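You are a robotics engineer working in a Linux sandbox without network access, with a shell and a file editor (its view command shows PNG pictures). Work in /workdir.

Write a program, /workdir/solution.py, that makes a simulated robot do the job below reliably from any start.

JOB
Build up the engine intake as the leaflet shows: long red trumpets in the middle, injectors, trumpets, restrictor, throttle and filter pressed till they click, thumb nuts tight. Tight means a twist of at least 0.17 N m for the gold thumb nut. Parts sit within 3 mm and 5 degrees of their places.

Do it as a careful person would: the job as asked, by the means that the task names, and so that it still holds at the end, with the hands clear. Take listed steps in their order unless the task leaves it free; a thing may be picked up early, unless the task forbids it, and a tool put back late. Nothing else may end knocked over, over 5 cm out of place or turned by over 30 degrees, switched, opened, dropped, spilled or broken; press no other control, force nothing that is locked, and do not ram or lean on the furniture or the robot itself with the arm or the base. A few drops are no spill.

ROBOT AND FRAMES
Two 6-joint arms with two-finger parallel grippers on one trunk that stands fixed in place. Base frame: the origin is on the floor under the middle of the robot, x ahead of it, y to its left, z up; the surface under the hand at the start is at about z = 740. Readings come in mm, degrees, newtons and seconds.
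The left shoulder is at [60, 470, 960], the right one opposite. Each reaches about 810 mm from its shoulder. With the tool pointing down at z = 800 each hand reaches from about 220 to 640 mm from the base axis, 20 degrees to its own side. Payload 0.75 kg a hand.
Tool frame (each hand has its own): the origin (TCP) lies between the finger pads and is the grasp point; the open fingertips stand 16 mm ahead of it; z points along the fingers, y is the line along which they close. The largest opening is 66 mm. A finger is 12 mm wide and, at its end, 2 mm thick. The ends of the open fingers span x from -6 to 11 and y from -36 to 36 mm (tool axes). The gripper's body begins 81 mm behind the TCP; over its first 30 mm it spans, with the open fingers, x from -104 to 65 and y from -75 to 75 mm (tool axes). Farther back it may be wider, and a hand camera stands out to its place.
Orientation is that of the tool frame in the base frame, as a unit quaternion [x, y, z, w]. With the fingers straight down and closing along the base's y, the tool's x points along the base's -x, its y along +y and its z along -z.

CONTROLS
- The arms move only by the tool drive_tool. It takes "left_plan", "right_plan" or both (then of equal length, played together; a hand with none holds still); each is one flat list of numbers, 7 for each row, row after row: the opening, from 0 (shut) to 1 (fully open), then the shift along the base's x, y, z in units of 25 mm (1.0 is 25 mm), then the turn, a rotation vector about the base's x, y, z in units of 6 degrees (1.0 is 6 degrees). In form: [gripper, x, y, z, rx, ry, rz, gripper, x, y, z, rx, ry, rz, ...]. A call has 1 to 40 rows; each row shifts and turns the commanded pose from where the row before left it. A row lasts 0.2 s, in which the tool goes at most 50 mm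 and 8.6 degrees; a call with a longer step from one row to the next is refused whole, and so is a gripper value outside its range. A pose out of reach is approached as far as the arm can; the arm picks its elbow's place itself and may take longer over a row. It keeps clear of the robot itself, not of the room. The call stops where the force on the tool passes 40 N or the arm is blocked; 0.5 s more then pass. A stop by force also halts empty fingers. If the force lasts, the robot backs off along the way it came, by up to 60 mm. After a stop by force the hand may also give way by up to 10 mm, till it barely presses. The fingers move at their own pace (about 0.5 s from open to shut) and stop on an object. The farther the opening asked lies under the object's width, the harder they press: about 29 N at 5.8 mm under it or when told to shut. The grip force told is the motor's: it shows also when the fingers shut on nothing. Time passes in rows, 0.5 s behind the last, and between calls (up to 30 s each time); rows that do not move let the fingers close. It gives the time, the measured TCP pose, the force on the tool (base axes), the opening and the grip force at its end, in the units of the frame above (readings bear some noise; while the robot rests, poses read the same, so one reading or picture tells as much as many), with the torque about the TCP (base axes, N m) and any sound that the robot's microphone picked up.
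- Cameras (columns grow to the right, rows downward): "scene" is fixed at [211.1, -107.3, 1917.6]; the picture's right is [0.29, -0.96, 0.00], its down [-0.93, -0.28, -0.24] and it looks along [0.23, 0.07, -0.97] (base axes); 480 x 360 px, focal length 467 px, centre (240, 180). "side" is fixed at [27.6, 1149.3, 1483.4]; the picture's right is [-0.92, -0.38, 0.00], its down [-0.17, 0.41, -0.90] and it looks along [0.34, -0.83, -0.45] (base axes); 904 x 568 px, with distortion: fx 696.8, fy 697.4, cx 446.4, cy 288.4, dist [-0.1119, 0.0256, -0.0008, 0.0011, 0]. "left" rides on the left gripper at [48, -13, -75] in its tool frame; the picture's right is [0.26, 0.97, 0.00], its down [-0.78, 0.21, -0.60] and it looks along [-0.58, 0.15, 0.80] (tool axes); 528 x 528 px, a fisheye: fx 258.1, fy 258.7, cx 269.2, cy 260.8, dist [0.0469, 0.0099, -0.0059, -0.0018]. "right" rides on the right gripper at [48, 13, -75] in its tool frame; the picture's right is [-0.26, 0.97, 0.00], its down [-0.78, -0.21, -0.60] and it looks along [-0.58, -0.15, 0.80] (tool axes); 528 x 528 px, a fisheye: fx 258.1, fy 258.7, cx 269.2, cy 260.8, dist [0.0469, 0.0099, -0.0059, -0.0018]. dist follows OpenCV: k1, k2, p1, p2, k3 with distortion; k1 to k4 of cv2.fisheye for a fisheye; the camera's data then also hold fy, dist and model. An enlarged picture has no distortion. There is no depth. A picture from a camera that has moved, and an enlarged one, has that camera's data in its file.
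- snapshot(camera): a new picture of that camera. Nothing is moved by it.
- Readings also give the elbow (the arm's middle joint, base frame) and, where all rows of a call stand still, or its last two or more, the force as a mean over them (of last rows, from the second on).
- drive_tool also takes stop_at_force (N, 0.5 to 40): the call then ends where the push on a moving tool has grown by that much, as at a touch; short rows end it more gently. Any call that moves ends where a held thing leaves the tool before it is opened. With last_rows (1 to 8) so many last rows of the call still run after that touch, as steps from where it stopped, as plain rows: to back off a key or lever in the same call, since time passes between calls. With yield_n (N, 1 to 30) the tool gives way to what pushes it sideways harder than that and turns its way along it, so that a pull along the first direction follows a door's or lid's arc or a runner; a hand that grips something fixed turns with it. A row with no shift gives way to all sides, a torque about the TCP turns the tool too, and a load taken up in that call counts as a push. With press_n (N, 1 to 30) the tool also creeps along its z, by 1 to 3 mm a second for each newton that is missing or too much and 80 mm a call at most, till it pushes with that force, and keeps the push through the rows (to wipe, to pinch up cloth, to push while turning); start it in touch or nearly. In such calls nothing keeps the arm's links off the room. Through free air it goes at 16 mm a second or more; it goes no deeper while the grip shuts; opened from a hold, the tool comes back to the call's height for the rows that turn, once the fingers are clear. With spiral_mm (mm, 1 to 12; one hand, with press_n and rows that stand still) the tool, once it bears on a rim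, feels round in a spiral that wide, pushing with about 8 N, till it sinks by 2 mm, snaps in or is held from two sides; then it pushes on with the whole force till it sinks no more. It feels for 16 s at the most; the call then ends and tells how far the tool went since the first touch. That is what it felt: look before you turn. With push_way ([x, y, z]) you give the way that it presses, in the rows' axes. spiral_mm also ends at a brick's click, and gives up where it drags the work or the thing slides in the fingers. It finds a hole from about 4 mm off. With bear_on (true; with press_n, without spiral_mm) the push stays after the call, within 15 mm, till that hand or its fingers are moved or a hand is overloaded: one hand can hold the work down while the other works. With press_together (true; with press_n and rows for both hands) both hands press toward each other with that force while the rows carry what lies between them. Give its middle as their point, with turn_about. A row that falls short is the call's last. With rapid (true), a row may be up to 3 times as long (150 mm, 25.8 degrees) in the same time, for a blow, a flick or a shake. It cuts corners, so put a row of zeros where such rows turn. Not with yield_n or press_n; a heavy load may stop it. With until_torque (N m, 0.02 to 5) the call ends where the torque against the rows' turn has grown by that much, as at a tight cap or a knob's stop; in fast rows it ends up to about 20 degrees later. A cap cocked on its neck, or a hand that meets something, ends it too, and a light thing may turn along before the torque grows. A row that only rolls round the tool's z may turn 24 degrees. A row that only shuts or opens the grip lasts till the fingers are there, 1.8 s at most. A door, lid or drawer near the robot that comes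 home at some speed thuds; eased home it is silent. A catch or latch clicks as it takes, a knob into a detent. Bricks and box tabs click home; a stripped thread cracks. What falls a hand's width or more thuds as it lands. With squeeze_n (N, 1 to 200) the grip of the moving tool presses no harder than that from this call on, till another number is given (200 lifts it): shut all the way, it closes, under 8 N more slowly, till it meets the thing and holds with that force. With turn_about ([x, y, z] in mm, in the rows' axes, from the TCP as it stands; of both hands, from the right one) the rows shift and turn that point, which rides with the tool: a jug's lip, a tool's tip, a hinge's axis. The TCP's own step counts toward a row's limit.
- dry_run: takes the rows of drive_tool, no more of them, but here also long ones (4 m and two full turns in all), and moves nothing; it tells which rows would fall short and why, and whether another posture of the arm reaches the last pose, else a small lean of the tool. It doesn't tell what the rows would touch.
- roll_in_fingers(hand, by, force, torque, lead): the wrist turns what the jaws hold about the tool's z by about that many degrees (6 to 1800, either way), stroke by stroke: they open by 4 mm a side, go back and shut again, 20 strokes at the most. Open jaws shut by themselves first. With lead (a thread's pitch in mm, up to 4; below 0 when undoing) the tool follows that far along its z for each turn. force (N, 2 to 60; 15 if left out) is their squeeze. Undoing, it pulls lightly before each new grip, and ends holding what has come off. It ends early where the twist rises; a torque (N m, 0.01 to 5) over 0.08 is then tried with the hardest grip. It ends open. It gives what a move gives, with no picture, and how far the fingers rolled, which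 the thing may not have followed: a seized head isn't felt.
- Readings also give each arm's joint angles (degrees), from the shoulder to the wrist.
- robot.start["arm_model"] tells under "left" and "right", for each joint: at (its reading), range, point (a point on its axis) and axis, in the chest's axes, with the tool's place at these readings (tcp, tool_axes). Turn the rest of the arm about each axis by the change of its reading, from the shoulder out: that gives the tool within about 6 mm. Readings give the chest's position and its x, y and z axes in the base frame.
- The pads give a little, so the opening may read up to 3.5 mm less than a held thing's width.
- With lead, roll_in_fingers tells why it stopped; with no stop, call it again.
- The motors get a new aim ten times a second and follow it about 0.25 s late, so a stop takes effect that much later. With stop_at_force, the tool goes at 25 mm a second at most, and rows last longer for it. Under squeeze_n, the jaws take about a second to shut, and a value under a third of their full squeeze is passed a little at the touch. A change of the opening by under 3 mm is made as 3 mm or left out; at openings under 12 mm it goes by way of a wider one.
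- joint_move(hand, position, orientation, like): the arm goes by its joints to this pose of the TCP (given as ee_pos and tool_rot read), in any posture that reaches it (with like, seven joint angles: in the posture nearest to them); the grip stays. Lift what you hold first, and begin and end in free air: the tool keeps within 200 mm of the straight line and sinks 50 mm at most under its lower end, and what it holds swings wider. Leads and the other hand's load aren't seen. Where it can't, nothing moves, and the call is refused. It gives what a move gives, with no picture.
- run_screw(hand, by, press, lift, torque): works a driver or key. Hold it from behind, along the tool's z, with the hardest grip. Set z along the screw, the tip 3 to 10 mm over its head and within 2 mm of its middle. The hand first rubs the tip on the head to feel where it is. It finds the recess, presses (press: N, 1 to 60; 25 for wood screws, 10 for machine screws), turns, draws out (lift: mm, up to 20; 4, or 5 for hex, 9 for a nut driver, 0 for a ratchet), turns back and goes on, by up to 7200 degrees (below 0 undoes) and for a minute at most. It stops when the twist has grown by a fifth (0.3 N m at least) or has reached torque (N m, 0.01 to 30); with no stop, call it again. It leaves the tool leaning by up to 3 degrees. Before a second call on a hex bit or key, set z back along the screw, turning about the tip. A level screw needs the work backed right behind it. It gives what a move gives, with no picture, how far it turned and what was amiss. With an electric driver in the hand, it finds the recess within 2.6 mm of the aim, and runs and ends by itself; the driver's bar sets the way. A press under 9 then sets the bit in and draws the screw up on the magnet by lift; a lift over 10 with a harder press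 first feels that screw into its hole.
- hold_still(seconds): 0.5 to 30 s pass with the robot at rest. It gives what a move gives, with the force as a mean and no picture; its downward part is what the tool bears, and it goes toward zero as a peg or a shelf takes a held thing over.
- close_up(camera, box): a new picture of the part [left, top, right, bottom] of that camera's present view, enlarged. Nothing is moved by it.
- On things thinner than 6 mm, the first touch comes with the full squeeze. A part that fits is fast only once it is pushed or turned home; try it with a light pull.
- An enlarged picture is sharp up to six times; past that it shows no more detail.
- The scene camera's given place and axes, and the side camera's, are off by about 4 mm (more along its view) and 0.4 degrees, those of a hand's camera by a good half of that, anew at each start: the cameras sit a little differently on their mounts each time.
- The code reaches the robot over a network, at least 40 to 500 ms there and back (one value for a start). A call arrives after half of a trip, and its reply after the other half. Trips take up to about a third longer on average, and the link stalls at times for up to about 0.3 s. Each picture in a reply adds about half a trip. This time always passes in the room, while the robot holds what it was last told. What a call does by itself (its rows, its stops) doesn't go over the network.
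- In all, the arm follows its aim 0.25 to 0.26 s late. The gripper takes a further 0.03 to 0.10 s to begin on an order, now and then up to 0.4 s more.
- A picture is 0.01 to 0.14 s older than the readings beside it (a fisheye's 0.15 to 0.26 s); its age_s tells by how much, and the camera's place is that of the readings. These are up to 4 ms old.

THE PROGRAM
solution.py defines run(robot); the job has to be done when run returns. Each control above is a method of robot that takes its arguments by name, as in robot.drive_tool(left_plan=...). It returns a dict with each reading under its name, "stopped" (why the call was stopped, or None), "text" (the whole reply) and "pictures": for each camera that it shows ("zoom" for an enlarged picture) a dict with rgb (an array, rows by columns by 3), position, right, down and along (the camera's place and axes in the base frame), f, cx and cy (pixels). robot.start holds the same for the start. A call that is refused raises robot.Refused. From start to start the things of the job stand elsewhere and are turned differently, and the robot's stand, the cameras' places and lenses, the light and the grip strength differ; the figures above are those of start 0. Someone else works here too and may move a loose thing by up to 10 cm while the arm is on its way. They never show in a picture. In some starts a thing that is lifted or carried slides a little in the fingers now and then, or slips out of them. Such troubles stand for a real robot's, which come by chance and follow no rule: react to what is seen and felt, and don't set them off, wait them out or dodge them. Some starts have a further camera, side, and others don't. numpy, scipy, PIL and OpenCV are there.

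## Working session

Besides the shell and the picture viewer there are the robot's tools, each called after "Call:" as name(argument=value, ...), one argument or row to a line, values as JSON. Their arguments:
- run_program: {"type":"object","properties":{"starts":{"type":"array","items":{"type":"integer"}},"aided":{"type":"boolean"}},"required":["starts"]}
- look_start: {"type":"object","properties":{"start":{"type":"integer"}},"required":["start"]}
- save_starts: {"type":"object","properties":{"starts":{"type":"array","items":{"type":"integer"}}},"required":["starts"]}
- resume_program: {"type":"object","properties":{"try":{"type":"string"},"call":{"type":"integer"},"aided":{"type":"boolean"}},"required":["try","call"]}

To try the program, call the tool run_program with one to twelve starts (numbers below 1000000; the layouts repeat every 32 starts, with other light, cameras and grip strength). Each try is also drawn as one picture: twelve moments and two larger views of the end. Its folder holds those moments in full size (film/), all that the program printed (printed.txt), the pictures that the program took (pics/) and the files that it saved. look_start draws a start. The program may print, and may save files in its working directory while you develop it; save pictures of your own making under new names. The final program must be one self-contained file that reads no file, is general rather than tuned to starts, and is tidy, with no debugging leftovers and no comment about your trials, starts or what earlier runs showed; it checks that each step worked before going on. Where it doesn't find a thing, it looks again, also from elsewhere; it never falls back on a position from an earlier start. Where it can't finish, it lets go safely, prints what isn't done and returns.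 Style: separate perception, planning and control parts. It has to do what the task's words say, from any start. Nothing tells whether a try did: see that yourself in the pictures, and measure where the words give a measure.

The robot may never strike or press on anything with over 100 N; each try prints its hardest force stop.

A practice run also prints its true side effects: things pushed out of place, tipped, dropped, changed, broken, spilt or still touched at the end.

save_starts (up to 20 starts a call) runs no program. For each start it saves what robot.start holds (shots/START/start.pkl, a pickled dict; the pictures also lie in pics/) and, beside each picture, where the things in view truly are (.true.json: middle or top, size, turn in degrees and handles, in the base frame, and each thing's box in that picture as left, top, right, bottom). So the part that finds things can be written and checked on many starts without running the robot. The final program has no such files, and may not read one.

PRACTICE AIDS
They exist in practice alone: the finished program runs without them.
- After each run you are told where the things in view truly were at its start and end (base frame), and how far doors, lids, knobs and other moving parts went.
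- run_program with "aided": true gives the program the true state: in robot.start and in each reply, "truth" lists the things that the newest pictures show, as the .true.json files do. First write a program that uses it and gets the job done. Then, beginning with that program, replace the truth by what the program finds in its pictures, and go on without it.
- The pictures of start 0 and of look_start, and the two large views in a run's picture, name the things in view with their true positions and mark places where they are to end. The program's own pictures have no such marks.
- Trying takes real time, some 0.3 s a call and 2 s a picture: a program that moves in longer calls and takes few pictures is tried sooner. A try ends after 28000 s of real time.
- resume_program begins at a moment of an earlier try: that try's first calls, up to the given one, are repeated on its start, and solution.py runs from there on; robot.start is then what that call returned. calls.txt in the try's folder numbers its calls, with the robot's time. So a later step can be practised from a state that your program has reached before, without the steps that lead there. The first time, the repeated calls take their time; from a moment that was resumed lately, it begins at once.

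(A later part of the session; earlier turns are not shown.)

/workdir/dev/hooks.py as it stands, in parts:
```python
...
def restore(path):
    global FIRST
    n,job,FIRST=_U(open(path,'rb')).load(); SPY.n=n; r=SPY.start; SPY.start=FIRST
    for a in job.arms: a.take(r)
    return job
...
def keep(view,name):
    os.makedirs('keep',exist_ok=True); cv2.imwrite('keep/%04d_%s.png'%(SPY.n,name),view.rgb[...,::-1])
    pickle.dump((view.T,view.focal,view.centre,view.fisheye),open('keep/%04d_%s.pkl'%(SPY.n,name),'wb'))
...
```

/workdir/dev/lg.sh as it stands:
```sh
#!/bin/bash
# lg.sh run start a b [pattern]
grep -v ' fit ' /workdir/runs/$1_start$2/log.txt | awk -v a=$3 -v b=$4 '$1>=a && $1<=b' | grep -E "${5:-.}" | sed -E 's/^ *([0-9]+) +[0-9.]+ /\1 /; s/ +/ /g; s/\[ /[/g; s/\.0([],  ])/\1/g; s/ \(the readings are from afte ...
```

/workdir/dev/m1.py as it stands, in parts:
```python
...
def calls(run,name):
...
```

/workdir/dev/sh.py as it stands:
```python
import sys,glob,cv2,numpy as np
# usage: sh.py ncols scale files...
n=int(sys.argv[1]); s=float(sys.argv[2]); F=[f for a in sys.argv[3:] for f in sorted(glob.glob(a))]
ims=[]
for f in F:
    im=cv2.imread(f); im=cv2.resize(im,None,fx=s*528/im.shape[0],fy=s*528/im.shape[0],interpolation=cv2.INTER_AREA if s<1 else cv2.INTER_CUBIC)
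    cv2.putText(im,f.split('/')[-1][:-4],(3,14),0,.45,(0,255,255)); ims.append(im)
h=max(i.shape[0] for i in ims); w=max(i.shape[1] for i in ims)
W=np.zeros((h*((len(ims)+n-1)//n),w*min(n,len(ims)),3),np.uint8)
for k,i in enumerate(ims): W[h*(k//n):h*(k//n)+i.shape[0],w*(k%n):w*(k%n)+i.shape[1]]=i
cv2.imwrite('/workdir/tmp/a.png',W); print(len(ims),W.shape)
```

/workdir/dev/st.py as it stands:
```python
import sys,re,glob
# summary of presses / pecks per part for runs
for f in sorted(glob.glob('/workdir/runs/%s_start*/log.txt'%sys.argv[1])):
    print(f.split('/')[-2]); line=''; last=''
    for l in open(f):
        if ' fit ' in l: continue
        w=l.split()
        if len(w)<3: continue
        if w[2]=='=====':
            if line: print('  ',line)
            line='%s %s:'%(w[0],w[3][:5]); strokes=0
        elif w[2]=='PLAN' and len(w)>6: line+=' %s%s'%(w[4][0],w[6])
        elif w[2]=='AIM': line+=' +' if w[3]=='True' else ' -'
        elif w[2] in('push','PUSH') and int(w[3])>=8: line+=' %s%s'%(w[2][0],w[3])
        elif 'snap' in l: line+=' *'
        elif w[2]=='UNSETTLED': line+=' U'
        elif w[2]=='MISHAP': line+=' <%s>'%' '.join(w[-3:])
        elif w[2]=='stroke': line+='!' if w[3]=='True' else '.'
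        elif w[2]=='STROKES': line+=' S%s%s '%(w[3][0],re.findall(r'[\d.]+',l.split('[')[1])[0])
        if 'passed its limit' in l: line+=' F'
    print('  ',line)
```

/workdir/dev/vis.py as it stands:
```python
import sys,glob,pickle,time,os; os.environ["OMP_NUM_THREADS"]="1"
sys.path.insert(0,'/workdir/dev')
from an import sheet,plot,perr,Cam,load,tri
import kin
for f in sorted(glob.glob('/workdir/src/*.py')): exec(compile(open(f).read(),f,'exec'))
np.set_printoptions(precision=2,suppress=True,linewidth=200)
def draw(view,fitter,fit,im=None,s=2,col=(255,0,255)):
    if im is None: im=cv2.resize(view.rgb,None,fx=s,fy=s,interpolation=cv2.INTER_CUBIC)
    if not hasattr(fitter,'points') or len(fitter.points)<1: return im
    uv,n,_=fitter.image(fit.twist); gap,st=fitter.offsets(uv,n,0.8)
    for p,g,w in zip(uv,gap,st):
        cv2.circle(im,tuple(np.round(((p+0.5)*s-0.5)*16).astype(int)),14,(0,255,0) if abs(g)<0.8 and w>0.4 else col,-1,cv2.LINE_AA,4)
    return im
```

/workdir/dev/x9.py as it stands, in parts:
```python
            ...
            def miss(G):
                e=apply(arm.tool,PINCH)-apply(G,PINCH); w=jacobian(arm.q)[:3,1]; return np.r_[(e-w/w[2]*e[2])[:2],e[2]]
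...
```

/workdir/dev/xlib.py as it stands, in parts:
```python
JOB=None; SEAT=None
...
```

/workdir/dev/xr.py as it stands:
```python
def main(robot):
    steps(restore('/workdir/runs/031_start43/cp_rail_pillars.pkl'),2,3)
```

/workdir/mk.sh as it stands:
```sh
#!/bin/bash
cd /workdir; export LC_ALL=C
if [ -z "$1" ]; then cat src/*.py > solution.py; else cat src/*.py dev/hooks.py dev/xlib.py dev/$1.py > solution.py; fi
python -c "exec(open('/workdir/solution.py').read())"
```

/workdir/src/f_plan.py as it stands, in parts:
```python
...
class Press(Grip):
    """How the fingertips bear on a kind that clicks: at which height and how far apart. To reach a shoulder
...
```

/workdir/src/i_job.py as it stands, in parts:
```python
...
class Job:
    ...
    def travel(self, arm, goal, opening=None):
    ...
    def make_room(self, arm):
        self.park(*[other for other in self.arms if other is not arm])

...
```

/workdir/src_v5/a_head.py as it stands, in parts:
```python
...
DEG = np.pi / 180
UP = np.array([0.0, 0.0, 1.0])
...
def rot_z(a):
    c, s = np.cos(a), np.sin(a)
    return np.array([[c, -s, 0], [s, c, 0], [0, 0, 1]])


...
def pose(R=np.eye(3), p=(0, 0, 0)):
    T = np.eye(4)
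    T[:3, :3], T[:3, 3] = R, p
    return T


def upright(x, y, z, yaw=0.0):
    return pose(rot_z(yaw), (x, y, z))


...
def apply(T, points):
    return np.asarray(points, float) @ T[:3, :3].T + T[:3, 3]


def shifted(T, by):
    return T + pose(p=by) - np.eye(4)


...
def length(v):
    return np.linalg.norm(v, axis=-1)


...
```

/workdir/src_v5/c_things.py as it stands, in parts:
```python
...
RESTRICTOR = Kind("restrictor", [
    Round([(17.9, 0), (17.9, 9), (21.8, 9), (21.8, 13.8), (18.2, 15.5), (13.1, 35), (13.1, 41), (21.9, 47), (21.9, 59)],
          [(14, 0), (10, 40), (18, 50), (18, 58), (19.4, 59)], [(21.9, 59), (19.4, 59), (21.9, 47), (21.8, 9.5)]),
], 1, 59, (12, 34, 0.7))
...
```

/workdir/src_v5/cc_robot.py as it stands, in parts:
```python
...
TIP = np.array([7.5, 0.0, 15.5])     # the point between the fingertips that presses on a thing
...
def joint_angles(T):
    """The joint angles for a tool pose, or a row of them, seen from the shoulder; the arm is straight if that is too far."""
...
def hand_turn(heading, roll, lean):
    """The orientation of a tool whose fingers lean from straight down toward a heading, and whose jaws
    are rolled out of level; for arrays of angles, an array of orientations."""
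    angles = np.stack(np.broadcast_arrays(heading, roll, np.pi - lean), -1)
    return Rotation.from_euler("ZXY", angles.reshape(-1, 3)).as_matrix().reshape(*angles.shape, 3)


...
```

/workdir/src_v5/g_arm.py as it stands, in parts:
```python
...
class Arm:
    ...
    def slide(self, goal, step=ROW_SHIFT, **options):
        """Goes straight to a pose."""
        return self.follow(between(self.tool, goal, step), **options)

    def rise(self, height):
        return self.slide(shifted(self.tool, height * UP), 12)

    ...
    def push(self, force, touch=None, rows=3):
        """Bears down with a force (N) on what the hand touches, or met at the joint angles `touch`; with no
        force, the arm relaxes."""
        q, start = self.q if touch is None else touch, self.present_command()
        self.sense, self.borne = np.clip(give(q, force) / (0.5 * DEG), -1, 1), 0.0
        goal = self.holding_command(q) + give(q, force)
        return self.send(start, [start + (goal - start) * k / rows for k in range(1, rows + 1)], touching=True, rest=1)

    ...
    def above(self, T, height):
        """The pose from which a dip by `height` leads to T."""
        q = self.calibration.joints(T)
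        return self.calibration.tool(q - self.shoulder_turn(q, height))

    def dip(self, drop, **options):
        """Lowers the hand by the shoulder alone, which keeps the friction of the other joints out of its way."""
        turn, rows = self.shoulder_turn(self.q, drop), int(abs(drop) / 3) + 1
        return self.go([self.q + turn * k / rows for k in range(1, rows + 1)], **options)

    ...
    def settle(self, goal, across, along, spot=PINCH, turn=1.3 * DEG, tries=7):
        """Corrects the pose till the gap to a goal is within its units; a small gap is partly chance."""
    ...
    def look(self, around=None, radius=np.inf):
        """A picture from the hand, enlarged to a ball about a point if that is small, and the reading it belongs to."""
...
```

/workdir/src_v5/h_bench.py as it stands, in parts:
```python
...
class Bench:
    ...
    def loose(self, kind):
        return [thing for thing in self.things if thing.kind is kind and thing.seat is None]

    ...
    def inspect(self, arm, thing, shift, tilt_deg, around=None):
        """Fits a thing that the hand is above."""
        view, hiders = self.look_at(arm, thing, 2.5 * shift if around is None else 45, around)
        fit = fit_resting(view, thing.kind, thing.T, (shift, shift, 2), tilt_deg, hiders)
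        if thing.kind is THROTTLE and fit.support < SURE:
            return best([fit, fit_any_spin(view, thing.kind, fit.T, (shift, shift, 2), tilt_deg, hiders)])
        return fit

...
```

```bash
cd /workdir && cat > dev/pb.py <<'E'
import sys,re,glob,numpy as np,collections
R=collections.defaultdict(list)
vec=lambda l: np.array([float(x) for x in re.search(r'\[(.*?)\]',l).group(1).split()])
for run in sys.argv[1:]:
  for f in sorted(glob.glob('/workdir/runs/%s_start*/log.txt'%run)):
    for l in open(f):
        w=l.split()
        if len(w)<4: continue
        if w[2]=='=====': kind=w[3]
        if w[2]=='PLAN' and len(w)>6: arm=w[4][0]; h=np.radians(int(w[10])); M=np.array([[np.cos(h),np.sin(h)],[-np.sin(h),np.cos(h)]]); miss=[]; lean=int(w[6])
        if w[2]=='AIM' and len(w)>5:
            v=M@vec(l)[:2]
            if w[3]=='False': miss.append(v)
            else: R[kind,arm].append((v,list(miss),f.split('/')[-2][-2:],lean))
        if w[2]=='push' and w[3]=='5' and 'off' in l: R[kind,arm][-1]+=(M@vec(l)[:2],)
for k,r in sorted(R.items()):
    r=[x for x in r if len(x)>4]
    if not r: continue
    a=np.array([x[0] for x in r]); b=np.array([x[4] for x in r]); m=np.array([y for x in r for y in x[1]]).reshape(-1,2)
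    print(k,len(r),'entered',a.mean(0).round(1),a.std(0).round(1),'bedded',b.mean(0).round(1),b.std(0).round(1),'misses',len(m),m.mean(0).round(1) if len(m) else '', m.std(0).round(1) if len(m) else '')
    if k[0] in('pillar','thumb'): print('     ',[(x[2],x[3],len(x[1]),x[4].round(1).tolist()) for x in r if len(x[1])>1])
E
python dev/pb.py 031 033
```

```text
('air', 'l') 4 entered [-1.1  0.1] [0.7 0.5] bedded [-0.2  0.4] [1.5 0.5] misses 0  
('air', 'r') 11 entered [-0.5  0.3] [1.  0.9] bedded [1.2 0.2] [1.  0.8] misses 0  
('fuel', 'l') 8 entered [-0.9 -1. ] [0.8 1.1] bedded [ 0. -0.] [1.1 1.3] misses 1 [-0.7 -0.1] [0. 0.]
('fuel', 'r') 7 entered [-0.6  0.6] [0.3 0.6] bedded [ 0.3 -0.4] [0.4 0.6] misses 0  
('injector', 'l') 34 entered [-1.2  0.7] [0.7 0.5] bedded [-0.4  0.4] [0.7 0.6] misses 4 [ 0.4 -0.7] [0.3 0.7]
('injector', 'r') 31 entered [-0.3 -0.1] [0.5 0.4] bedded [0.5 0.3] [0.5 0.5] misses 1 [-0.5 -0. ] [0. 0.]
('long', 'l') 6 entered [-1.9  0.5] [0.6 0.5] bedded [0.2 0.8] [0.9 0.8] misses 0  
('long', 'r') 24 entered [-0.9  0.3] [0.9 0.4] bedded [1.2 0.3] [1.  0.6] misses 0  
('pillar', 'l') 32 entered [-1.5  0.1] [0.9 0.8] bedded [-0.8  0.2] [1. 1.] misses 15 [ 1.2 -0. ] [1.1 0.7]
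      [('47', 50, 3, [-1.5, 0.9]), ('66', 35, 3, [-1.3, 1.2]), ('67', 30, 5, [-2.4, 0.4])]
('plenum', 'l') 20 entered [-2.2 -0.1] [2.9 1.4] bedded [1.4 0.5] [3.2 1.8] misses 0  
('restrictor', 'r') 15 entered [-1.   0.4] [1.  0.8] bedded [0.8 0.4] [1.4 0.7] misses 1 [ 1.9 -0.4] [0. 0.]
('short', 'l') 11 entered [-1.1  0.1] [0.5 0.9] bedded [0.2 0.7] [0.8 0.8] misses 1 [1.2 0.2] [0. 0.]
('short', 'r') 20 entered [-0.7  0.3] [0.7 0.6] bedded [1.3 0.3] [1.2 0.7] misses 5 [0.6 0. ] [0.7 0.3]
('throttle', 'l') 3 entered [-1.3  0.4] [0.7 0.2] bedded [-0.   0.3] [0.5 0.4] misses 2 [-0.5 -0. ] [1.7 0. ]
('throttle', 'r') 13 entered [-0.7  0.3] [0.5 0.7] bedded [0.7 0.3] [0.6 0.8] misses 7 [-0.9  0.3] [0.3 0.9]
('thumb', 'l') 47 entered [-1.1  0.2] [0.7 0.8] bedded [-0.8  0.4] [0.8 0.9] misses 41 [0.9 0.1] [0.8 0.7]
      [('39', 20, 3, [-1.7, 1.4]), ('44', 40, 3, [-1.9, -1.0]), ('47', 20, 3, [-2.0, 1.2]), ('67', 40, 3, [-1.2, 0.6]), ('67', 15, 3, [-1.3, 1.1]), ('69', 45, 9, [-1.4, -0.4]), ('70', 35, 4, [-1.4, -1.4]), ('70', 45, 3, [-2.0, -1.1]), ('74', 30, 2, [-0.7, 1.3])]
('thumb', 'r') 13 entered [-0.6  0.2] [0.5 0.3] bedded [-0.1  0.1] [0.6 0.3] misses 0  
      []
```

```bash
cd /workdir && dev/lg.sh 033 66 1494 1617 | grep -v -E 'PUSH (20|25|29)' | cut -c1-130
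```

```text
1494 CHECKPOINT nuts_on_the_cover
1494 ===== restrictor [0. 0. 123.]
1494 PLAN 3.1 right lean 40 pick 60 place 40 l40 r-0 h55 final [598. -225.] [565. 18. 863.]
1503 load [-1.9 0.9 -0.8] tilt 0.8 open 41.9
1505 load [-1.8 1. -0.9] tilt 0.5 open 41.9
1507 SEEN plenum cover 0.65 [-0.3 1. -0.3 -0. 0. 0.5] y0.5 T [555, 15] z[796, 872] yaw -90 tilt 0
1507 goal [-0.3 1. -0.3 -0. 0. 0. ]
1511 hover off [-0. 1. 13.5 0.2 -0.6 -0. ] F [12. 13. -3.] open 41.9
1512 AIM True off [-1.6 -0.1 3.7 0.8 0.1 -0. ] F [-9. -9. -0.] open 41.9
1513 low True off [-0.6 0.2 2.2 0.7 0.3 -0. ] F [-15. -16. 2.] open 41.9
1514 push 5 off [-0.8 -0.1 1.9 0.6 0.5 -0. ] F [-1. -1. 9.] open 41.9
1515 load [-1.8 1. -0.9] tilt 0.1 open 41.9
1519 SEEN restrictor 0.82 [-1.1 0.7 2.7 -0. 0. 0. ] y0.0
1519 PRESSPLAN right 40 45
1521 SEEN restrictor 0.79 [-1.2 0.6 2.5 -0. 0. 0. ] y0.0
1525 hover r pinch [-1.5 0.7 197. ] h 40 l 45 F [-3. -3. 2.] Mz -0.07 open 37.8
1527 PUSH 8 r pinch [-0.4 -1.3 187.4] h 41 l 44 F [1. 1. 11.] Mz -0.03 open 37.9
1528 PUSH 14 r pinch [-1.1 -2. 186.7] h 41 l 44 F [5. 4. 16.] Mz 0.02 open 37.9
1532 SEEN restrictor 0.76 [-1.5 0.9 2.3 -0.1 0. 0. ] y0.0
1532 PRESSPLAN right 60 45
1534 SEEN restrictor 0.78 [-1.4 0.3 2.1 -0. 0.1 0. ] y0.0
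1539 hover r pinch [-1.6 0.8 196. ] h 60 l 45 F [-2. -1. 3.] Mz 0.14 open 37.8
1541 PUSH 8 r pinch [-1.2 -0.4 187.5] h 60 l 44 F [-7. -4. 9.] Mz -0.08 open 37.9
1542 PUSH 14 r pinch [-1.1 -0.5 187.1] h 61 l 44 F [1. 1. 17.] Mz -0.06 open 37.9
1548 SEEN restrictor 0.80 [-1.6 0.4 2.4 0. 0.1 0. ] y0.0
1548 PRESSPLAN right 20 50
1550 SEEN restrictor 0.76 [-1.2 0.8 2.1 -0.1 0. 0. ] y0.0
1554 hover r pinch [-1.8 1.3 197.7] h 20 l 50 F [-8. -12. -1.] Mz 0.17 open 37.8
1556 PUSH 8 r pinch [-1.1 -0.1 187.1] h 21 l 49 F [-2. -1. 13.] Mz -0.14 open 37.9
1557 PUSH 14 r pinch [-1.9 -0.5 186.3] h 21 l 49 F [2. 5. 19.] Mz -0.15 open 37.9
1561 PUSH 32 r pinch [-2.2 -1.4 185. ] h 22 l 49 F [-2. -1. 38.] Mz -0.07 open 38.1
1565 SEEN restrictor 0.77 [-1.5 1.1 2.6 -0.1 0. 0. ] y0.0
1565 PRESSPLAN right 70 55
1567 SEEN restrictor 0.83 [-2.4 0.2 2.3 0.1 0.1 0. ] y0.0
1570 hover r pinch [-2.6 -1.4 197.3] h 70 l 55 F [-6. -4. 2.] Mz -0.19 open 37.8
1572 PUSH 8 r pinch [-0.9 -4.8 189.9] h 70 l 55 F [3. 1. 12.] Mz 0.04 open 38.0
1573 PUSH 14 r pinch [-0.9 -4.9 189.6] h 71 l 55 F [-7. -6. 16.] Mz -0.28 open 38.1
1577 PUSH 32 r pinch [-0.7 -5.5 187.1] h 72 l 54 F [7. 5. 36.] Mz 0.34 open 38.5
1581 SEEN restrictor 0.81 [-1.6 -0.3 2.7 -0.1 0.1 0. ] y0.0
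1581 PRESSPLAN left -30 45
1584 SEEN restrictor 0.76 [-0.7 0.5 2.3 0.1 -0.1 -0. ] y0.0
1590 hover l pinch [-0.5 0.2 198.4] h -30 l 45 F [9. -8. -3.] Mz 0.08 open 37.5
1592 PUSH 8 l pinch [-0.8 0.4 187.2] h -32 l 44 F [-3. 2. 10.] Mz -0.06 open 37.6
1593 PUSH 14 l pinch [-0.9 0.6 186.8] h -32 l 45 F [-0. 0. 19.] Mz -0.03 open 37.6
1597 PUSH 32 l pinch [-1.8 1.5 184.9] h -34 l 44 F [2. -0. 34.] Mz -0.19 open 37.8
1601 SEEN restrictor 0.77 [-0.4 0.9 2.3 0.1 -0.1 -0. ] y0.0
1601 PRESSPLAN left -60 45
1603 SEEN restrictor 0.84 [-0.1 1.2 2.3 0.1 -0.2 -0. ] y0.0
1608 hover l pinch [0.3 1.1 197. ] h -60 l 45 F [5. -5. -5.] Mz 0.08 open 37.5
1610 PUSH 8 l pinch [0.4 1.4 192.6] h -60 l 45 F [1. 0. 12.] Mz -0.14 open 37.5
1611 PUSH 14 l pinch [0. 1.5 192.4] h -60 l 45 F [-10. 8. 15.] Mz 0.13 open 37.5
1612 ! {} ['heard: snap']
1616 SEEN restrictor 0.83 [-0.5 1. 1. 0.1 -0.2 -0. ] y0.0
1617 CHECKPOINT restrictor
1617 ===== throttle [0. 0. 173.]
1617 PLAN 3.6 right lean 45 pick 64 place 40 l45 r0 h38 final [626. -323.] [565. 18. 913.]
```

```bash
cd /workdir && cat > dev/pr.py <<'E'
import sys,re,glob,numpy as np,collections
vec=lambda l: np.array([float(x) for x in re.search(r'\[(.*?)\]',l).group(1).split()])
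H={'restrictor':(123,59),'short':(48,36),'long':(48,50),'throttle':(173,29.4),'air':(202.8,62.3),'injector':(15.5,41)}
R=collections.defaultdict(list)
for run in sys.argv[1:]:
  for f in sorted(glob.glob('/workdir/runs/%s_start*/log.txt'%run)):
    cur=None
    for l in open(f):
        w=l.split()
        if len(w)<4: continue
        if w[2]=='=====': kind=w[3]; seat=vec(l)
        if w[2]=='SEEN': seen=vec(l)
        if w[2]=='hover' and w[4]=='pinch': cur=dict(start=f.split('/')[-2][1:3]+'/'+f.split('/')[-2][9:],arm=w[3],hover=vec(l),seen=seen,seat=seat,f=[],snap=0); R[kind].append(cur)
        if w[2]=='PUSH' and cur is not None:
            h,le=map(float,re.search(r' h (\S+) l (\S+)',l).groups()); cur['f'].append(int(w[3]))
            if int(w[3])==8: cur.update(p=vec(l),h=h,l=le,o=w[-1])
        if 'snap' in l and cur is not None: cur['snap']=1
        if w[2] in('PRESSPLAN','====='): cur=None
for k,r in R.items():
    print(k,len(r),'snapped',sum(c['snap'] for c in r)); S=[]
    for c in r:
        if 'p' not in c: continue
        h,le=np.radians([c['h'],c['l']]); M=np.array([[np.cos(h),np.sin(h)],[-np.sin(h),np.cos(h)]])
        tipz=c['p'][2]-5.5*np.sin(le)-5.5*np.cos(le); sink=H[k][0]+H[k][1]+c['seen'][2]-tipz
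        off=M@(c['p'][:2]-c['seat'][:2]-c['seen'][:2])+[5.5*np.sin(le)-5.5*np.cos(le),0]
        S.append((sink,*off))
        if sink>2.5 or not c['snap']: print('   ',c['start'],c['arm'],'h%d l%d'%(c['h'],c['l']),'sink %.1f'%sink,'off',off.round(1),c['o'],max(c['f']),'*'*c['snap'])
    print('    mean',np.mean(S,0).round(1),'sd',np.std(S,0).round(1))
E
python dev/pr.py 027 031 033
```

```text
short 51 snapped 42
    mean [-0.2  0.2  0. ] sd [0.9 0.8 0.6]
long 47 snapped 42
    mean [-0.3  0.3 -0.1] sd [0.7 0.8 0.7]
thumb 4 snapped 0
    mean nan sd nan
restrictor 33 snapped 21
    27/2 r h46 l45 sink -0.2 off [-0.7 -2.6] 38.7 20 
    31/33 r h41 l39 sink 7.4 off [-2.4  1.8] 37.7 8 
    31/39 l h-41 l35 sink 7.8 off [-1.2 -0.4] 37.8 8 
    31/44 r h41 l55 sink 3.3 off [-0.1  1. ] 38.1 25 
    31/44 l h-31 l50 sink 4.9 off [0.3 1.9] 37.8 25 
    31/45 l h-39 l34 sink 11.7 off [-2.   2.3] 38.2 8 
    31/47 r h41 l40 sink 0.5 off [-0.5 -2.4] 38.9 25 
    33/66 r h41 l44 sink 4.9 off [-0.8 -2. ] 37.9 14 
    33/66 r h60 l44 sink 4.4 off [-0.6 -0.5] 37.9 25 
    33/66 r h21 l49 sink 4.8 off [ 0.3 -0.9] 37.9 32 
    33/66 r h70 l55 sink 2.1 off [-2.8 -3.1] 38.0 32 
    33/66 l h-32 l44 sink 4.9 off [-0.2 -0.1] 37.6 32 
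    mean [ 1.2 -0.  -0.2] sd [3.3 1.  1.2]
throttle 23 snapped 21
    mean [-1.1  0.5 -0. ] sd [0.7 0.8 0.6]
air 25 snapped 20
    mean [-1.7  0.2 -0.1] sd [0.8 0.7 1. ]
pillar 1 snapped 0
    mean nan sd nan
numpy/_core/fromnumeric.py:3860: RuntimeWarning: Mean of empty slice.
  return _methods._mean(a, axis=axis, dtype=dtype,
numpy/_core/_methods.py:144: RuntimeWarning: invalid value encountered in scalar divide
  ret = ret.dtype.type(ret / rcount)
numpy/_core/_methods.py:222: RuntimeWarning: Degrees of freedom <= 0 for slice
  ret = _var(a, axis=axis, dtype=dtype, out=out, ddof=ddof,
numpy/_core/_methods.py:180: RuntimeWarning: invalid value encountered in divide
  arrmean = um.true_divide(arrmean, div, out=arrmean,
numpy/_core/_methods.py:214: RuntimeWarning: invalid value encountered in scalar divide
  ret = ret.dtype.type(ret / rcount)
```

```bash
cd /workdir && cat dev/res.sh; cat > dev/x14.py <<'E'
def main(robot):
    global JOB,SEAT
    job=JOB=restore('/workdir/runs/033_start66/cp_cal.pkl'); b=job.bench; arm=job.arms[1]
    part=b.loose(RESTRICTOR)[0]; job.make_room(arm); pics=0; first=True
    for width in (37.7,40.5,35):
        out=[]
        for h in range(0,61,6):
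            press=Press(59,width); R=hand_turn(h*DEG,0,45*DEG)
            T=pose(R,apply(part.T,(0,0,59))-R@TIP)
            if first: job.travel(arm,shifted(T,35*UP),width); first=False
            else: arm.aim_opening=width; arm.slide(shifted(T,35*UP),10)
            fit=b.inspect(arm,part,3,0.3); part.T=upright(*fit.T[:3,3])
            point=apply(part.T,(0,0,59)); start=arm.above(shifted(T,point-apply(T,TIP)),5.5)
            arm.slide(shifted(start,2*UP),8); arm.settle(start,0.6,2.0,TIP)
            arm.dip(apply(arm.tool,TIP)[2]-point[2]+3,touching=True); touch=arm.q; s=[]
            for f in (8,14):
                arm.push(f,touch); s.append(rot_z(-h*DEG)@(apply(arm.tool,TIP)-point))
            out.append('h%d z%.1f,%.1f f%.1f s%.1f o%.1f'%(h,s[0][2],s[1][2],s[1][0],s[1][1],arm.opening))
            if s[1][2]<-3 and pics<3 or h==0:
                pics+=h>0; keep(arm.look(point,32)[0],'w%d_h%d_z%.0f'%(width,h,s[1][2]))
            arm.push(0); arm.rise(35)
        print(width,' | '.join(out))
E
./mk.sh x14 && grep CHECKPOINT runs/033_start66/log.txt | head -1
```

```text
#!/bin/bash
# res.sh run_start cpname first last -> builds a resume script
cd /workdir
printf "def main(robot):\n    steps(restore('/workdir/runs/$1/cp_$2.pkl'),$3,$4)\n" > dev/xr.py; ./mk.sh xr && grep "CHECKPOINT $2" runs/$1/log.txt
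  40   99.7 CHECKPOINT cal
```

Call:
resume_program(
  try="033_start66",
  call=40,
  aided=true,
)

```text
start 66: the program ran to its end; ended at 746 s after 385 calls; force stops 0; side effects: none; picture: runs/034_start66/film.png
truly, at the start (base frame, mm): rail pillar middle [548.0, 244.0, 763.0], turned -109.0 degrees; rail pillar middle [625.0, 224.0, 763.0], turned -82.0 degrees; fuel rail middle [299.0, 17.0, 749.0], turned -90.0 degrees; plenum cover middle [580.0, 394.0, 778.0], turned -27.0 degrees; fuel injector middle [400.0, 47.0, 773.0], turned -106.0 degrees; fuel injector middle [385.0, -5.0, 773.0], turned -106.0 degrees; fuel injector middle [370.0, -58.0, 773.0], turned -106.0 degrees; fuel injector middle [354.0, -111.0, 773.0], turned -106.0 degrees; gold thumb nut middle [353.0, 122.0, 746.0], turned -79.0 degrees; gold thumb nut middle [388.0, 260.0, 746.0], turned -105.0 degrees; short intake trumpet middle [415.0, -224.0, 758.0], turned -77.0 degrees; long intake trumpet middle [315.0, -188.0, 765.0], turned -110.0 degrees; long intake trumpet middle [494.0, -199.0, 765.0], turned -87.0 degrees; short intake trumpet middle [471.0, -388.0, 758.0], turned -56.0 degrees; gold thumb nut middle [569.0, 183.0, 746.0], turned -126.0 degrees; gold thumb nut middle [375.0, 184.0, 746.0], turned -68.0 degrees
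truly, at the end (base frame, mm): rail pillar middle [548.0, 244.0, 763.0], turned -109.0 degrees; rail pillar middle [625.0, 224.0, 763.0], turned -82.0 degrees; fuel rail middle [299.0, 17.0, 749.0], turned -90.0 degrees; plenum cover middle [580.0, 394.0, 778.0], turned -27.0 degrees; fuel injector middle [400.0, 47.0, 773.0], turned -106.0 degrees; fuel injector middle [385.0, -5.0, 773.0], turned -106.0 degrees; fuel injector middle [370.0, -58.0, 773.0], turned -106.0 degrees; fuel injector middle [354.0, -111.0, 773.0], turned -106.0 degrees; gold thumb nut middle [353.0, 122.0, 746.0], turned -79.0 degrees; gold thumb nut middle [388.0, 260.0, 746.0], turned -105.0 degrees; short intake trumpet middle [415.0, -224.0, 758.0], turned -77.0 degrees; long intake trumpet middle [315.0, -188.0, 765.0], turned -110.0 degrees; long intake trumpet middle [494.0, -199.0, 765.0], turned -87.0 degrees; short intake trumpet middle [471.0, -388.0, 758.0], turned -56.0 degrees; gold thumb nut middle [569.0, 183.0, 746.0], turned -126.0 degrees; gold thumb nut middle [375.0, 184.0, 746.0], turned -68.0 degrees
37.7 h0 z0.3,-1.4 f2.3 s-8.5 o39.3 | h6 z-18.5,-26.2 f-10.4 s-4.8 o37.9 | h12 z-18.5,-24.8 f-13.6 s-6.1 o37.9 | h18 z-19.6,-26.6 f-13.3 s-1.9 o37.9 | h24 z-14.7,-26.3 f-9.3 s10.8 o38.0 | h30 z-15.4,-25.7 f-13.3 s0.6 o38.0 | h36 z-22.1,-32.3 f-16.3 s4.8 o38.0 | h42 z-15.8,-26.6 f-14.2 s4.9 o38.0 | h48 z-18.9,-22.8 f-10.3 s2.1 o38.0 | h54 z-16.1,-22.9 f-11.1 s6.9 o38.0 | h60 z-17.6,-22.2 f-8.6 s6.9 o38.0
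40.5 h0 z-18.4,-19.7 f-10.7 s-5.5 o40.9 | h6 z-20.6,-22.5 f-12.1 s-5.9 o40.8 | h12 z-19.1,-23.8 f-13.2 s-3.2 o40.9 | h18 z-14.3,-24.9 f-12.4 s0.3 o41.0 | h24 z-17.8,-24.7 f-9.7 s10.0 o41.0 | h30 z-23.2,-33.9 f-16.6 s2.0 o41.0 | h36 z-20.0,-30.0 f-15.0 s4.3 o41.0 | h42 z-21.7,-32.4 f-14.9 s5.4 o41.0 | h48 z-20.5,-30.9 f-12.0 s7.5 o41.0 | h54 z-20.9,-32.1 f-12.3 s8.9 o41.0 | h60 z-19.8,-31.8 f-10.9 s10.6 o41.0
35 h0 z-3.1,-14.3 f-17.2 s-10.1 o35.0 | h6 z-19.0,-31.0 f-17.0 s-2.4 o35.0 | h12 z-18.0,-29.1 f-13.2 s-6.4 o35.0 | h18 z-19.9,-30.8 f-13.6 s-4.4 o35.0 | h24 z-19.8,-34.0 f-17.1 s-2.6 o35.0 | h30 z-18.5,-31.1 f-15.5 s3.8 o35.0 | h36 z-19.4,-32.8 f-14.8 s5.9 o35.0 | h42 z-16.7,-27.4 f-11.9 s6.6 o35.0 | h48 z-19.8,-33.1 f-13.7 s7.9 o35.0 | h54 z-19.9,-32.9 f-11.9 s6.9 o35.0 | h60 z-19.3,-32.7 f-11.2 s9.1 o35.0
real 386s
```

```bash
cd /workdir && ls runs/034_start66/keep/*.png; grep fit runs/034_start66/log.txt | head -4; python dev/sh.py 4 0.7 'runs/034_start66/keep/*.png' $(ls runs/034_start66/fits/*.jpg | head -2)
```

```text
runs/034_start66/keep/0047_w37_h0_z-1.png
runs/034_start66/keep/0058_w37_h6_z-26.png
runs/034_start66/keep/0069_w37_h12_z-25.png
runs/034_start66/keep/0081_w37_h18_z-27.png
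runs/034_start66/keep/0170_w40_h0_z-20.png
runs/034_start66/keep/0299_w35_h0_z-14.png
  42  102.3   fit restrictor sup 0.82 n 313 [ 0.14 -0.25  1.76 -0.15 -0.03 -0.  ] 0.4s
  51  117.0   fit restrictor sup 0.07 n 310 [-5.    5.19 -2.92  0.01 -0.01 -0.  ] 0.4s
  62  134.8   fit restrictor sup 0.09 n 307 [-2.9   1.77 -0.57 -0.    0.   -0.  ] 0.4s
  73  152.3   fit restrictor sup 0.09 n 312 [-3.41 -0.18  0.08  0.02 -0.02 -0.  ] 0.4s
8 (740, 1480, 3)
```

View /workdir/tmp/a.png

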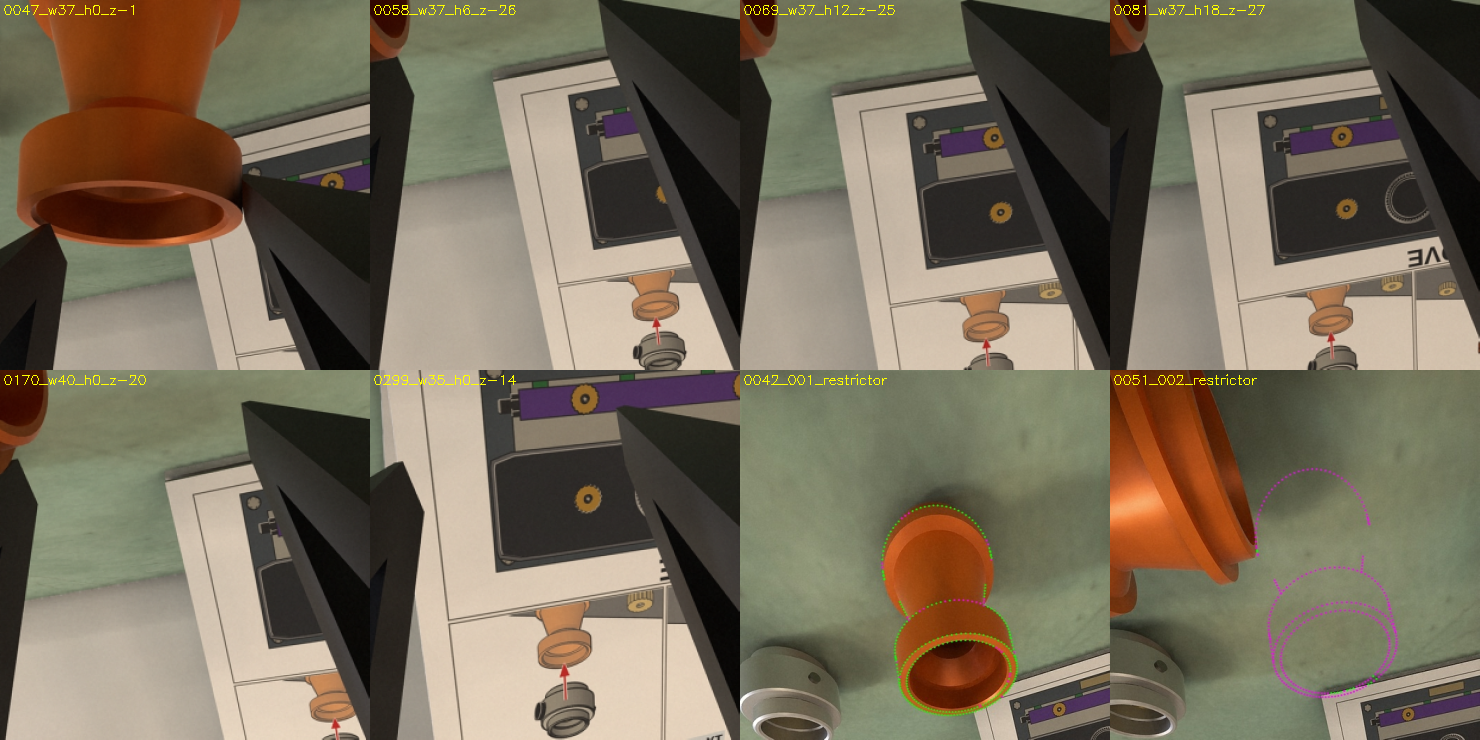

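```bash
cd /workdir; for r in 019 020 021 022 023 024 025 026; do python dev/st.py $r 2>/dev/null | grep -E 'restr|throt' | sed "s/^/$r/" | cut -c1-170; done; grep -n -A12 '^GRIPS' src_v3/f_plan.py; grep -n -A8 '^PRESS' src_v3/f_plan.py
```

```text
019   842 restr: r30 p8 p14 * p20
019   873 throt: r30 p8 p14 * p20
025   2030 restr: r35 U + p8 U P8 P14 P20 P25 P29 F P32 <restrictor didn't click>
025   2092 restr: P8 P14 P20 P25 P29 P32 <restrictor didn't click>
025   2116 restr: U P8 * P14
025   2135 throt: r40 + p8 P8 P14 P20 * P25
025   1489 restr: r35 U + p8 P8 P14 P20 P25 P29 F P32 <restrictor didn't click>
025   1544 restr: P8 * P14
025   1560 throt: r35 U + p8 U P8 P14 P20 P25 * F P29
025   1528 restr: r35 + p8 P8 P14 P20 P25 P29 P32 <restrictor didn't click>
025   1584 restr: P8 P14 * P20
025   1598 throt: r40 <left the fingers>
025   1621 throt: r50 + p8 P8 P14 P20 P25 P29 P32 <throttle didn't click>
025   1675 throt: P8 P14 P20 P25 <throttle didn't click>
025   1702 throt: P8 P14 P20 F P25 P29 F P32 <throttle didn't click>
025   1728 throt: P8 P14 P20 P25 P29 F P32 <throttle didn't click>
025   1754 throt: P8 P14 P20 F P25 P29 F P32 <throttle didn't click>
025   1557 restr: r45 - U - - + p8 U P8 P14 * P20
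025   1639 throt: r45 + p8 U P8 P14 * P20
025   1744 restr: r45 U + p8 U P8 * P14
025   1791 throt: r45 + p8 P8 P14 <throttle didn't click>
025   1833 throt: P8 P14 P20 F P25 F P29 F P32 <throttle didn't click>
025   1857 throt: P8 * P14
026   148 restr: r35 + p8 U P8 P14 P8 P14 * P20
026   208 throt: r40 + + p8 p14 * p20 U F U <in its place>
026   318 throt: <to its place>
026   326 throt: <to its place>
026   334 throt: <to its place>
026   342 throt: <to its place>
026   350 throt: <to its place>
026   152 restr: r35 + p8 P8 P14 P20 P25 P8 P14 * P20
026   215 throt: r45 + p8 p14 * p20 U U <is turned askew>
026   320 throt: F F <is turned askew>
026   392 throt: F U U <is turned askew>
026   467 throt: F <in its place>
026   491 throt: <throttle was found>
026   500 throt: <throttle was found>
026   165 restr: r55 + p8 P8 * P14
026   206 throt: r55 U + p8 * p14 U <in its place>
026   275 throt: <throttle was found>
026   284 throt: <throttle was found>
026   293 throt: <throttle was found>
026   302 throt: <throttle was found>
026   311 throt: <throttle was found>
23:GRIPS = {
24-    INJECTOR: Grip(33, 16, (-6, 0, 6)),
25-    PILLAR: Grip(40, 18),
26-    RAIL: Grip(12, 22, (-90, 90), 1.3),
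27-    NUT: Grip(11.5, 22.5, weight=0.1),
28-    SHORT: Grip(31, 52),
29-    LONG: Grip(45, 52),
30-    COVER: Grip(74.5, 46, range(-180, 180, 10), 3.3),
31-    RESTRICTOR: Grip(55, 43.5),
32-    THROTTLE: Grip(24, 45.5, [*range(40, 141, 10), *range(-140, -39, 10)], 0.9),
33-    FILTER: Grip(58, 44, slack=17),
34-}
35-# The kinds that click: the push (N) that the grip passes on without sliding, and for a push from above
37:PRESSES = {
38-    INJECTOR: (20, 44, 22, 0),
39-    SHORT: (8, 36, 44, 44),
40-    LONG: (8, 50, 44, 44),
41-    RESTRICTOR: (8, 59, 36, 36),
42-    THROTTLE: (8, 39, 28.5, 28.5),
43-    FILTER: (8, 63, 14, 14),
44-}
45-
```

```bash
cd /workdir/dev && cat m1.py | head -30; cat > cv.py <<'E'
from m1 import *
import re
for f in sorted(glob.glob('/workdir/runs/02[57]_start*/log.txt')+glob.glob('/workdir/runs/03[13]_start*/log.txt')):
    L=open(f).read().split('\n'); run=f.split('/')[-2]
    a=[int(l.split()[0]) for l in L if '===== plenum' in l]; b=[int(l.split()[0]) for l in L if 'CHECKPOINT plenum' in l]
    if not a or not b: continue
    plans=[l.split()[4:11] for l in L if ' PLAN ' in l and a[0]<=int(l.split()[0])<=b[0] and len(l.split())>6]
    name=plans[-1][0]; D=[d for d in calls(run,name) if a[0]<=d['n']<=b[0] and 40<d['opening']<47]
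    el=[joint_angles(d['T'])[2]/DEG for d in D[-9:]]
    print(run,len(plans),name,'lean',plans[-1][2],'place',plans[-1][6],'elbow %.0f..%.0f'%(min(el),max(el)),'maxF %.0f'%max(length(d['F']) for d in D),'stops',sum('limit' in (d['stopped'] or '') for d in D),'calls',b[0]-a[0])
E
python cv.py
```

```text
from vis import *
def calls(run,name):
    L=pickle.load(open(f'/workdir/runs/{run}/calls.pkl','rb')); sh=np.array([60,470.*(1 if name=='left' else -1),960])
    out=[]; cmd=None; last=None
    for n,f,kw,r in L:
        if name+'_ee_pos' not in r: continue
        T=pose(Rotation.from_quat(r[name+'_tool_rot']).as_matrix(),np.array(r[name+'_ee_pos'])-sh); q=joint_angles(T)
        if cmd is None: cmd=T; last=q; continue
        rows=np.reshape(kw.get(name+'_plan',[]),(-1,7))
        if not len(rows): continue
        path=[joint_angles(cmd)]
        for w in rows: cmd=pose(rot_of(w[4:]*6*DEG)@cmd[:3,:3],cmd[:3,3]+25*w[1:4]); path.append(joint_angles(cmd))
        if r['stopped']: cmd=T
        out.append(dict(n=n,q=q,q0=last,c=joint_angles(cmd),c0=path[0],path=np.array(path),stopped=r['stopped'],rows=len(rows),F=np.array(r[name+'_force']),M=np.array(r[name+'_moment']),T=T,cmd=cmd,opening=r[name+'_opening'])); last=q
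    return out
if __name__=='__main__':
    for d in calls(sys.argv[1],sys.argv[2]):
        if int(sys.argv[3])<=d['n']<=int(sys.argv[4]):
            print(d['n'],d['rows'],'dc',(d['c']-d['c0'])/DEG,'dq',(d['q']-d['q0'])/DEG,'q-c',(d['q']-d['c'])/DEG,'S' if d['stopped'] else '')Traceback (most recent call last):
  File "/workdir/dev/cv.py", line 10, in <module>
    print(run,len(plans),name,'lean',plans[-1][2],'place',plans[-1][6],'elbow %.0f..%.0f'%(min(el),max(el)),'maxF %.0f'%max(length(d['F']) for d in D),'stops',sum('limit' in (d['stopped'] or '') for d in D),'calls',b[0]-a[0])
                                                                                           ~~~^^^^
ValueError: min() iterable argument is empty
```

```bash
cd /workdir/dev && sed -i 's/^    el=\[joint/    if not D: continue\n    el=[joint/' cv.py && python cv.py
```

```text
025_start1 2 left lean 40 place -50 elbow 64..70 maxF 22 stops 0 calls 33
025_start3 2 left lean 40 place -49 elbow 62..68 maxF 19 stops 0 calls 26
025_start5 2 left lean 45 place -47 elbow 57..64 maxF 25 stops 0 calls 44
025_start6 3 left lean 45 place -46 elbow 58..65 maxF 23 stops 0 calls 45
027_start10 2 left lean 20 place -84 elbow 54..60 maxF 28 stops 0 calls 33
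027_start2 2 left lean 45 place -48 elbow 60..68 maxF 22 stops 0 calls 31
027_start3 2 left lean 40 place -49 elbow 62..68 maxF 21 stops 0 calls 27
027_start7 2 left lean 40 place -44 elbow 59..68 maxF 26 stops 0 calls 47
027_start8 2 left lean 40 place -49 elbow 63..71 maxF 18 stops 0 calls 26
027_start9 2 right lean 45 place 6 elbow 108..108 maxF 5 stops 0 calls 30
031_start33 2 left lean 40 place -50 elbow 63..71 maxF 23 stops 0 calls 27
031_start36 2 left lean 15 place -60 elbow 52..58 maxF 24 stops 0 calls 31
031_start39 2 left lean 40 place -40 elbow 61..68 maxF 26 stops 0 calls 31
031_start44 2 right lean 45 place 50 elbow 106..106 maxF 6 stops 0 calls 30
031_start45 2 left lean 40 place -40 elbow 62..68 maxF 18 stops 0 calls 26
031_start46 2 left lean 40 place -40 elbow 63..70 maxF 23 stops 0 calls 26
031_start47 2 left lean 10 place -60 elbow 53..58 maxF 30 stops 0 calls 32
033_start64 2 right lean 35 place 10 elbow 110..110 maxF 3 stops 0 calls 94
033_start66 2 left lean 45 place -50 elbow 52..63 maxF 21 stops 0 calls 26
033_start67 2 left lean 40 place -50 elbow 62..70 maxF 16 stops 0 calls 27
033_start69 2 left lean 45 place -50 elbow 60..67 maxF 26 stops 2 calls 50
033_start70 2 left lean 45 place -50 elbow 63..70 maxF 27 stops 0 calls 43
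033_start72 2 left lean 40 place -50 elbow 63..70 maxF 16 stops 0 calls 31
033_start73 2 right lean 45 place 70 elbow 108..108 maxF 5 stops 0 calls 28
033_start74 2 left lean 20 place -80 elbow 52..59 maxF 29 stops 0 calls 31
```

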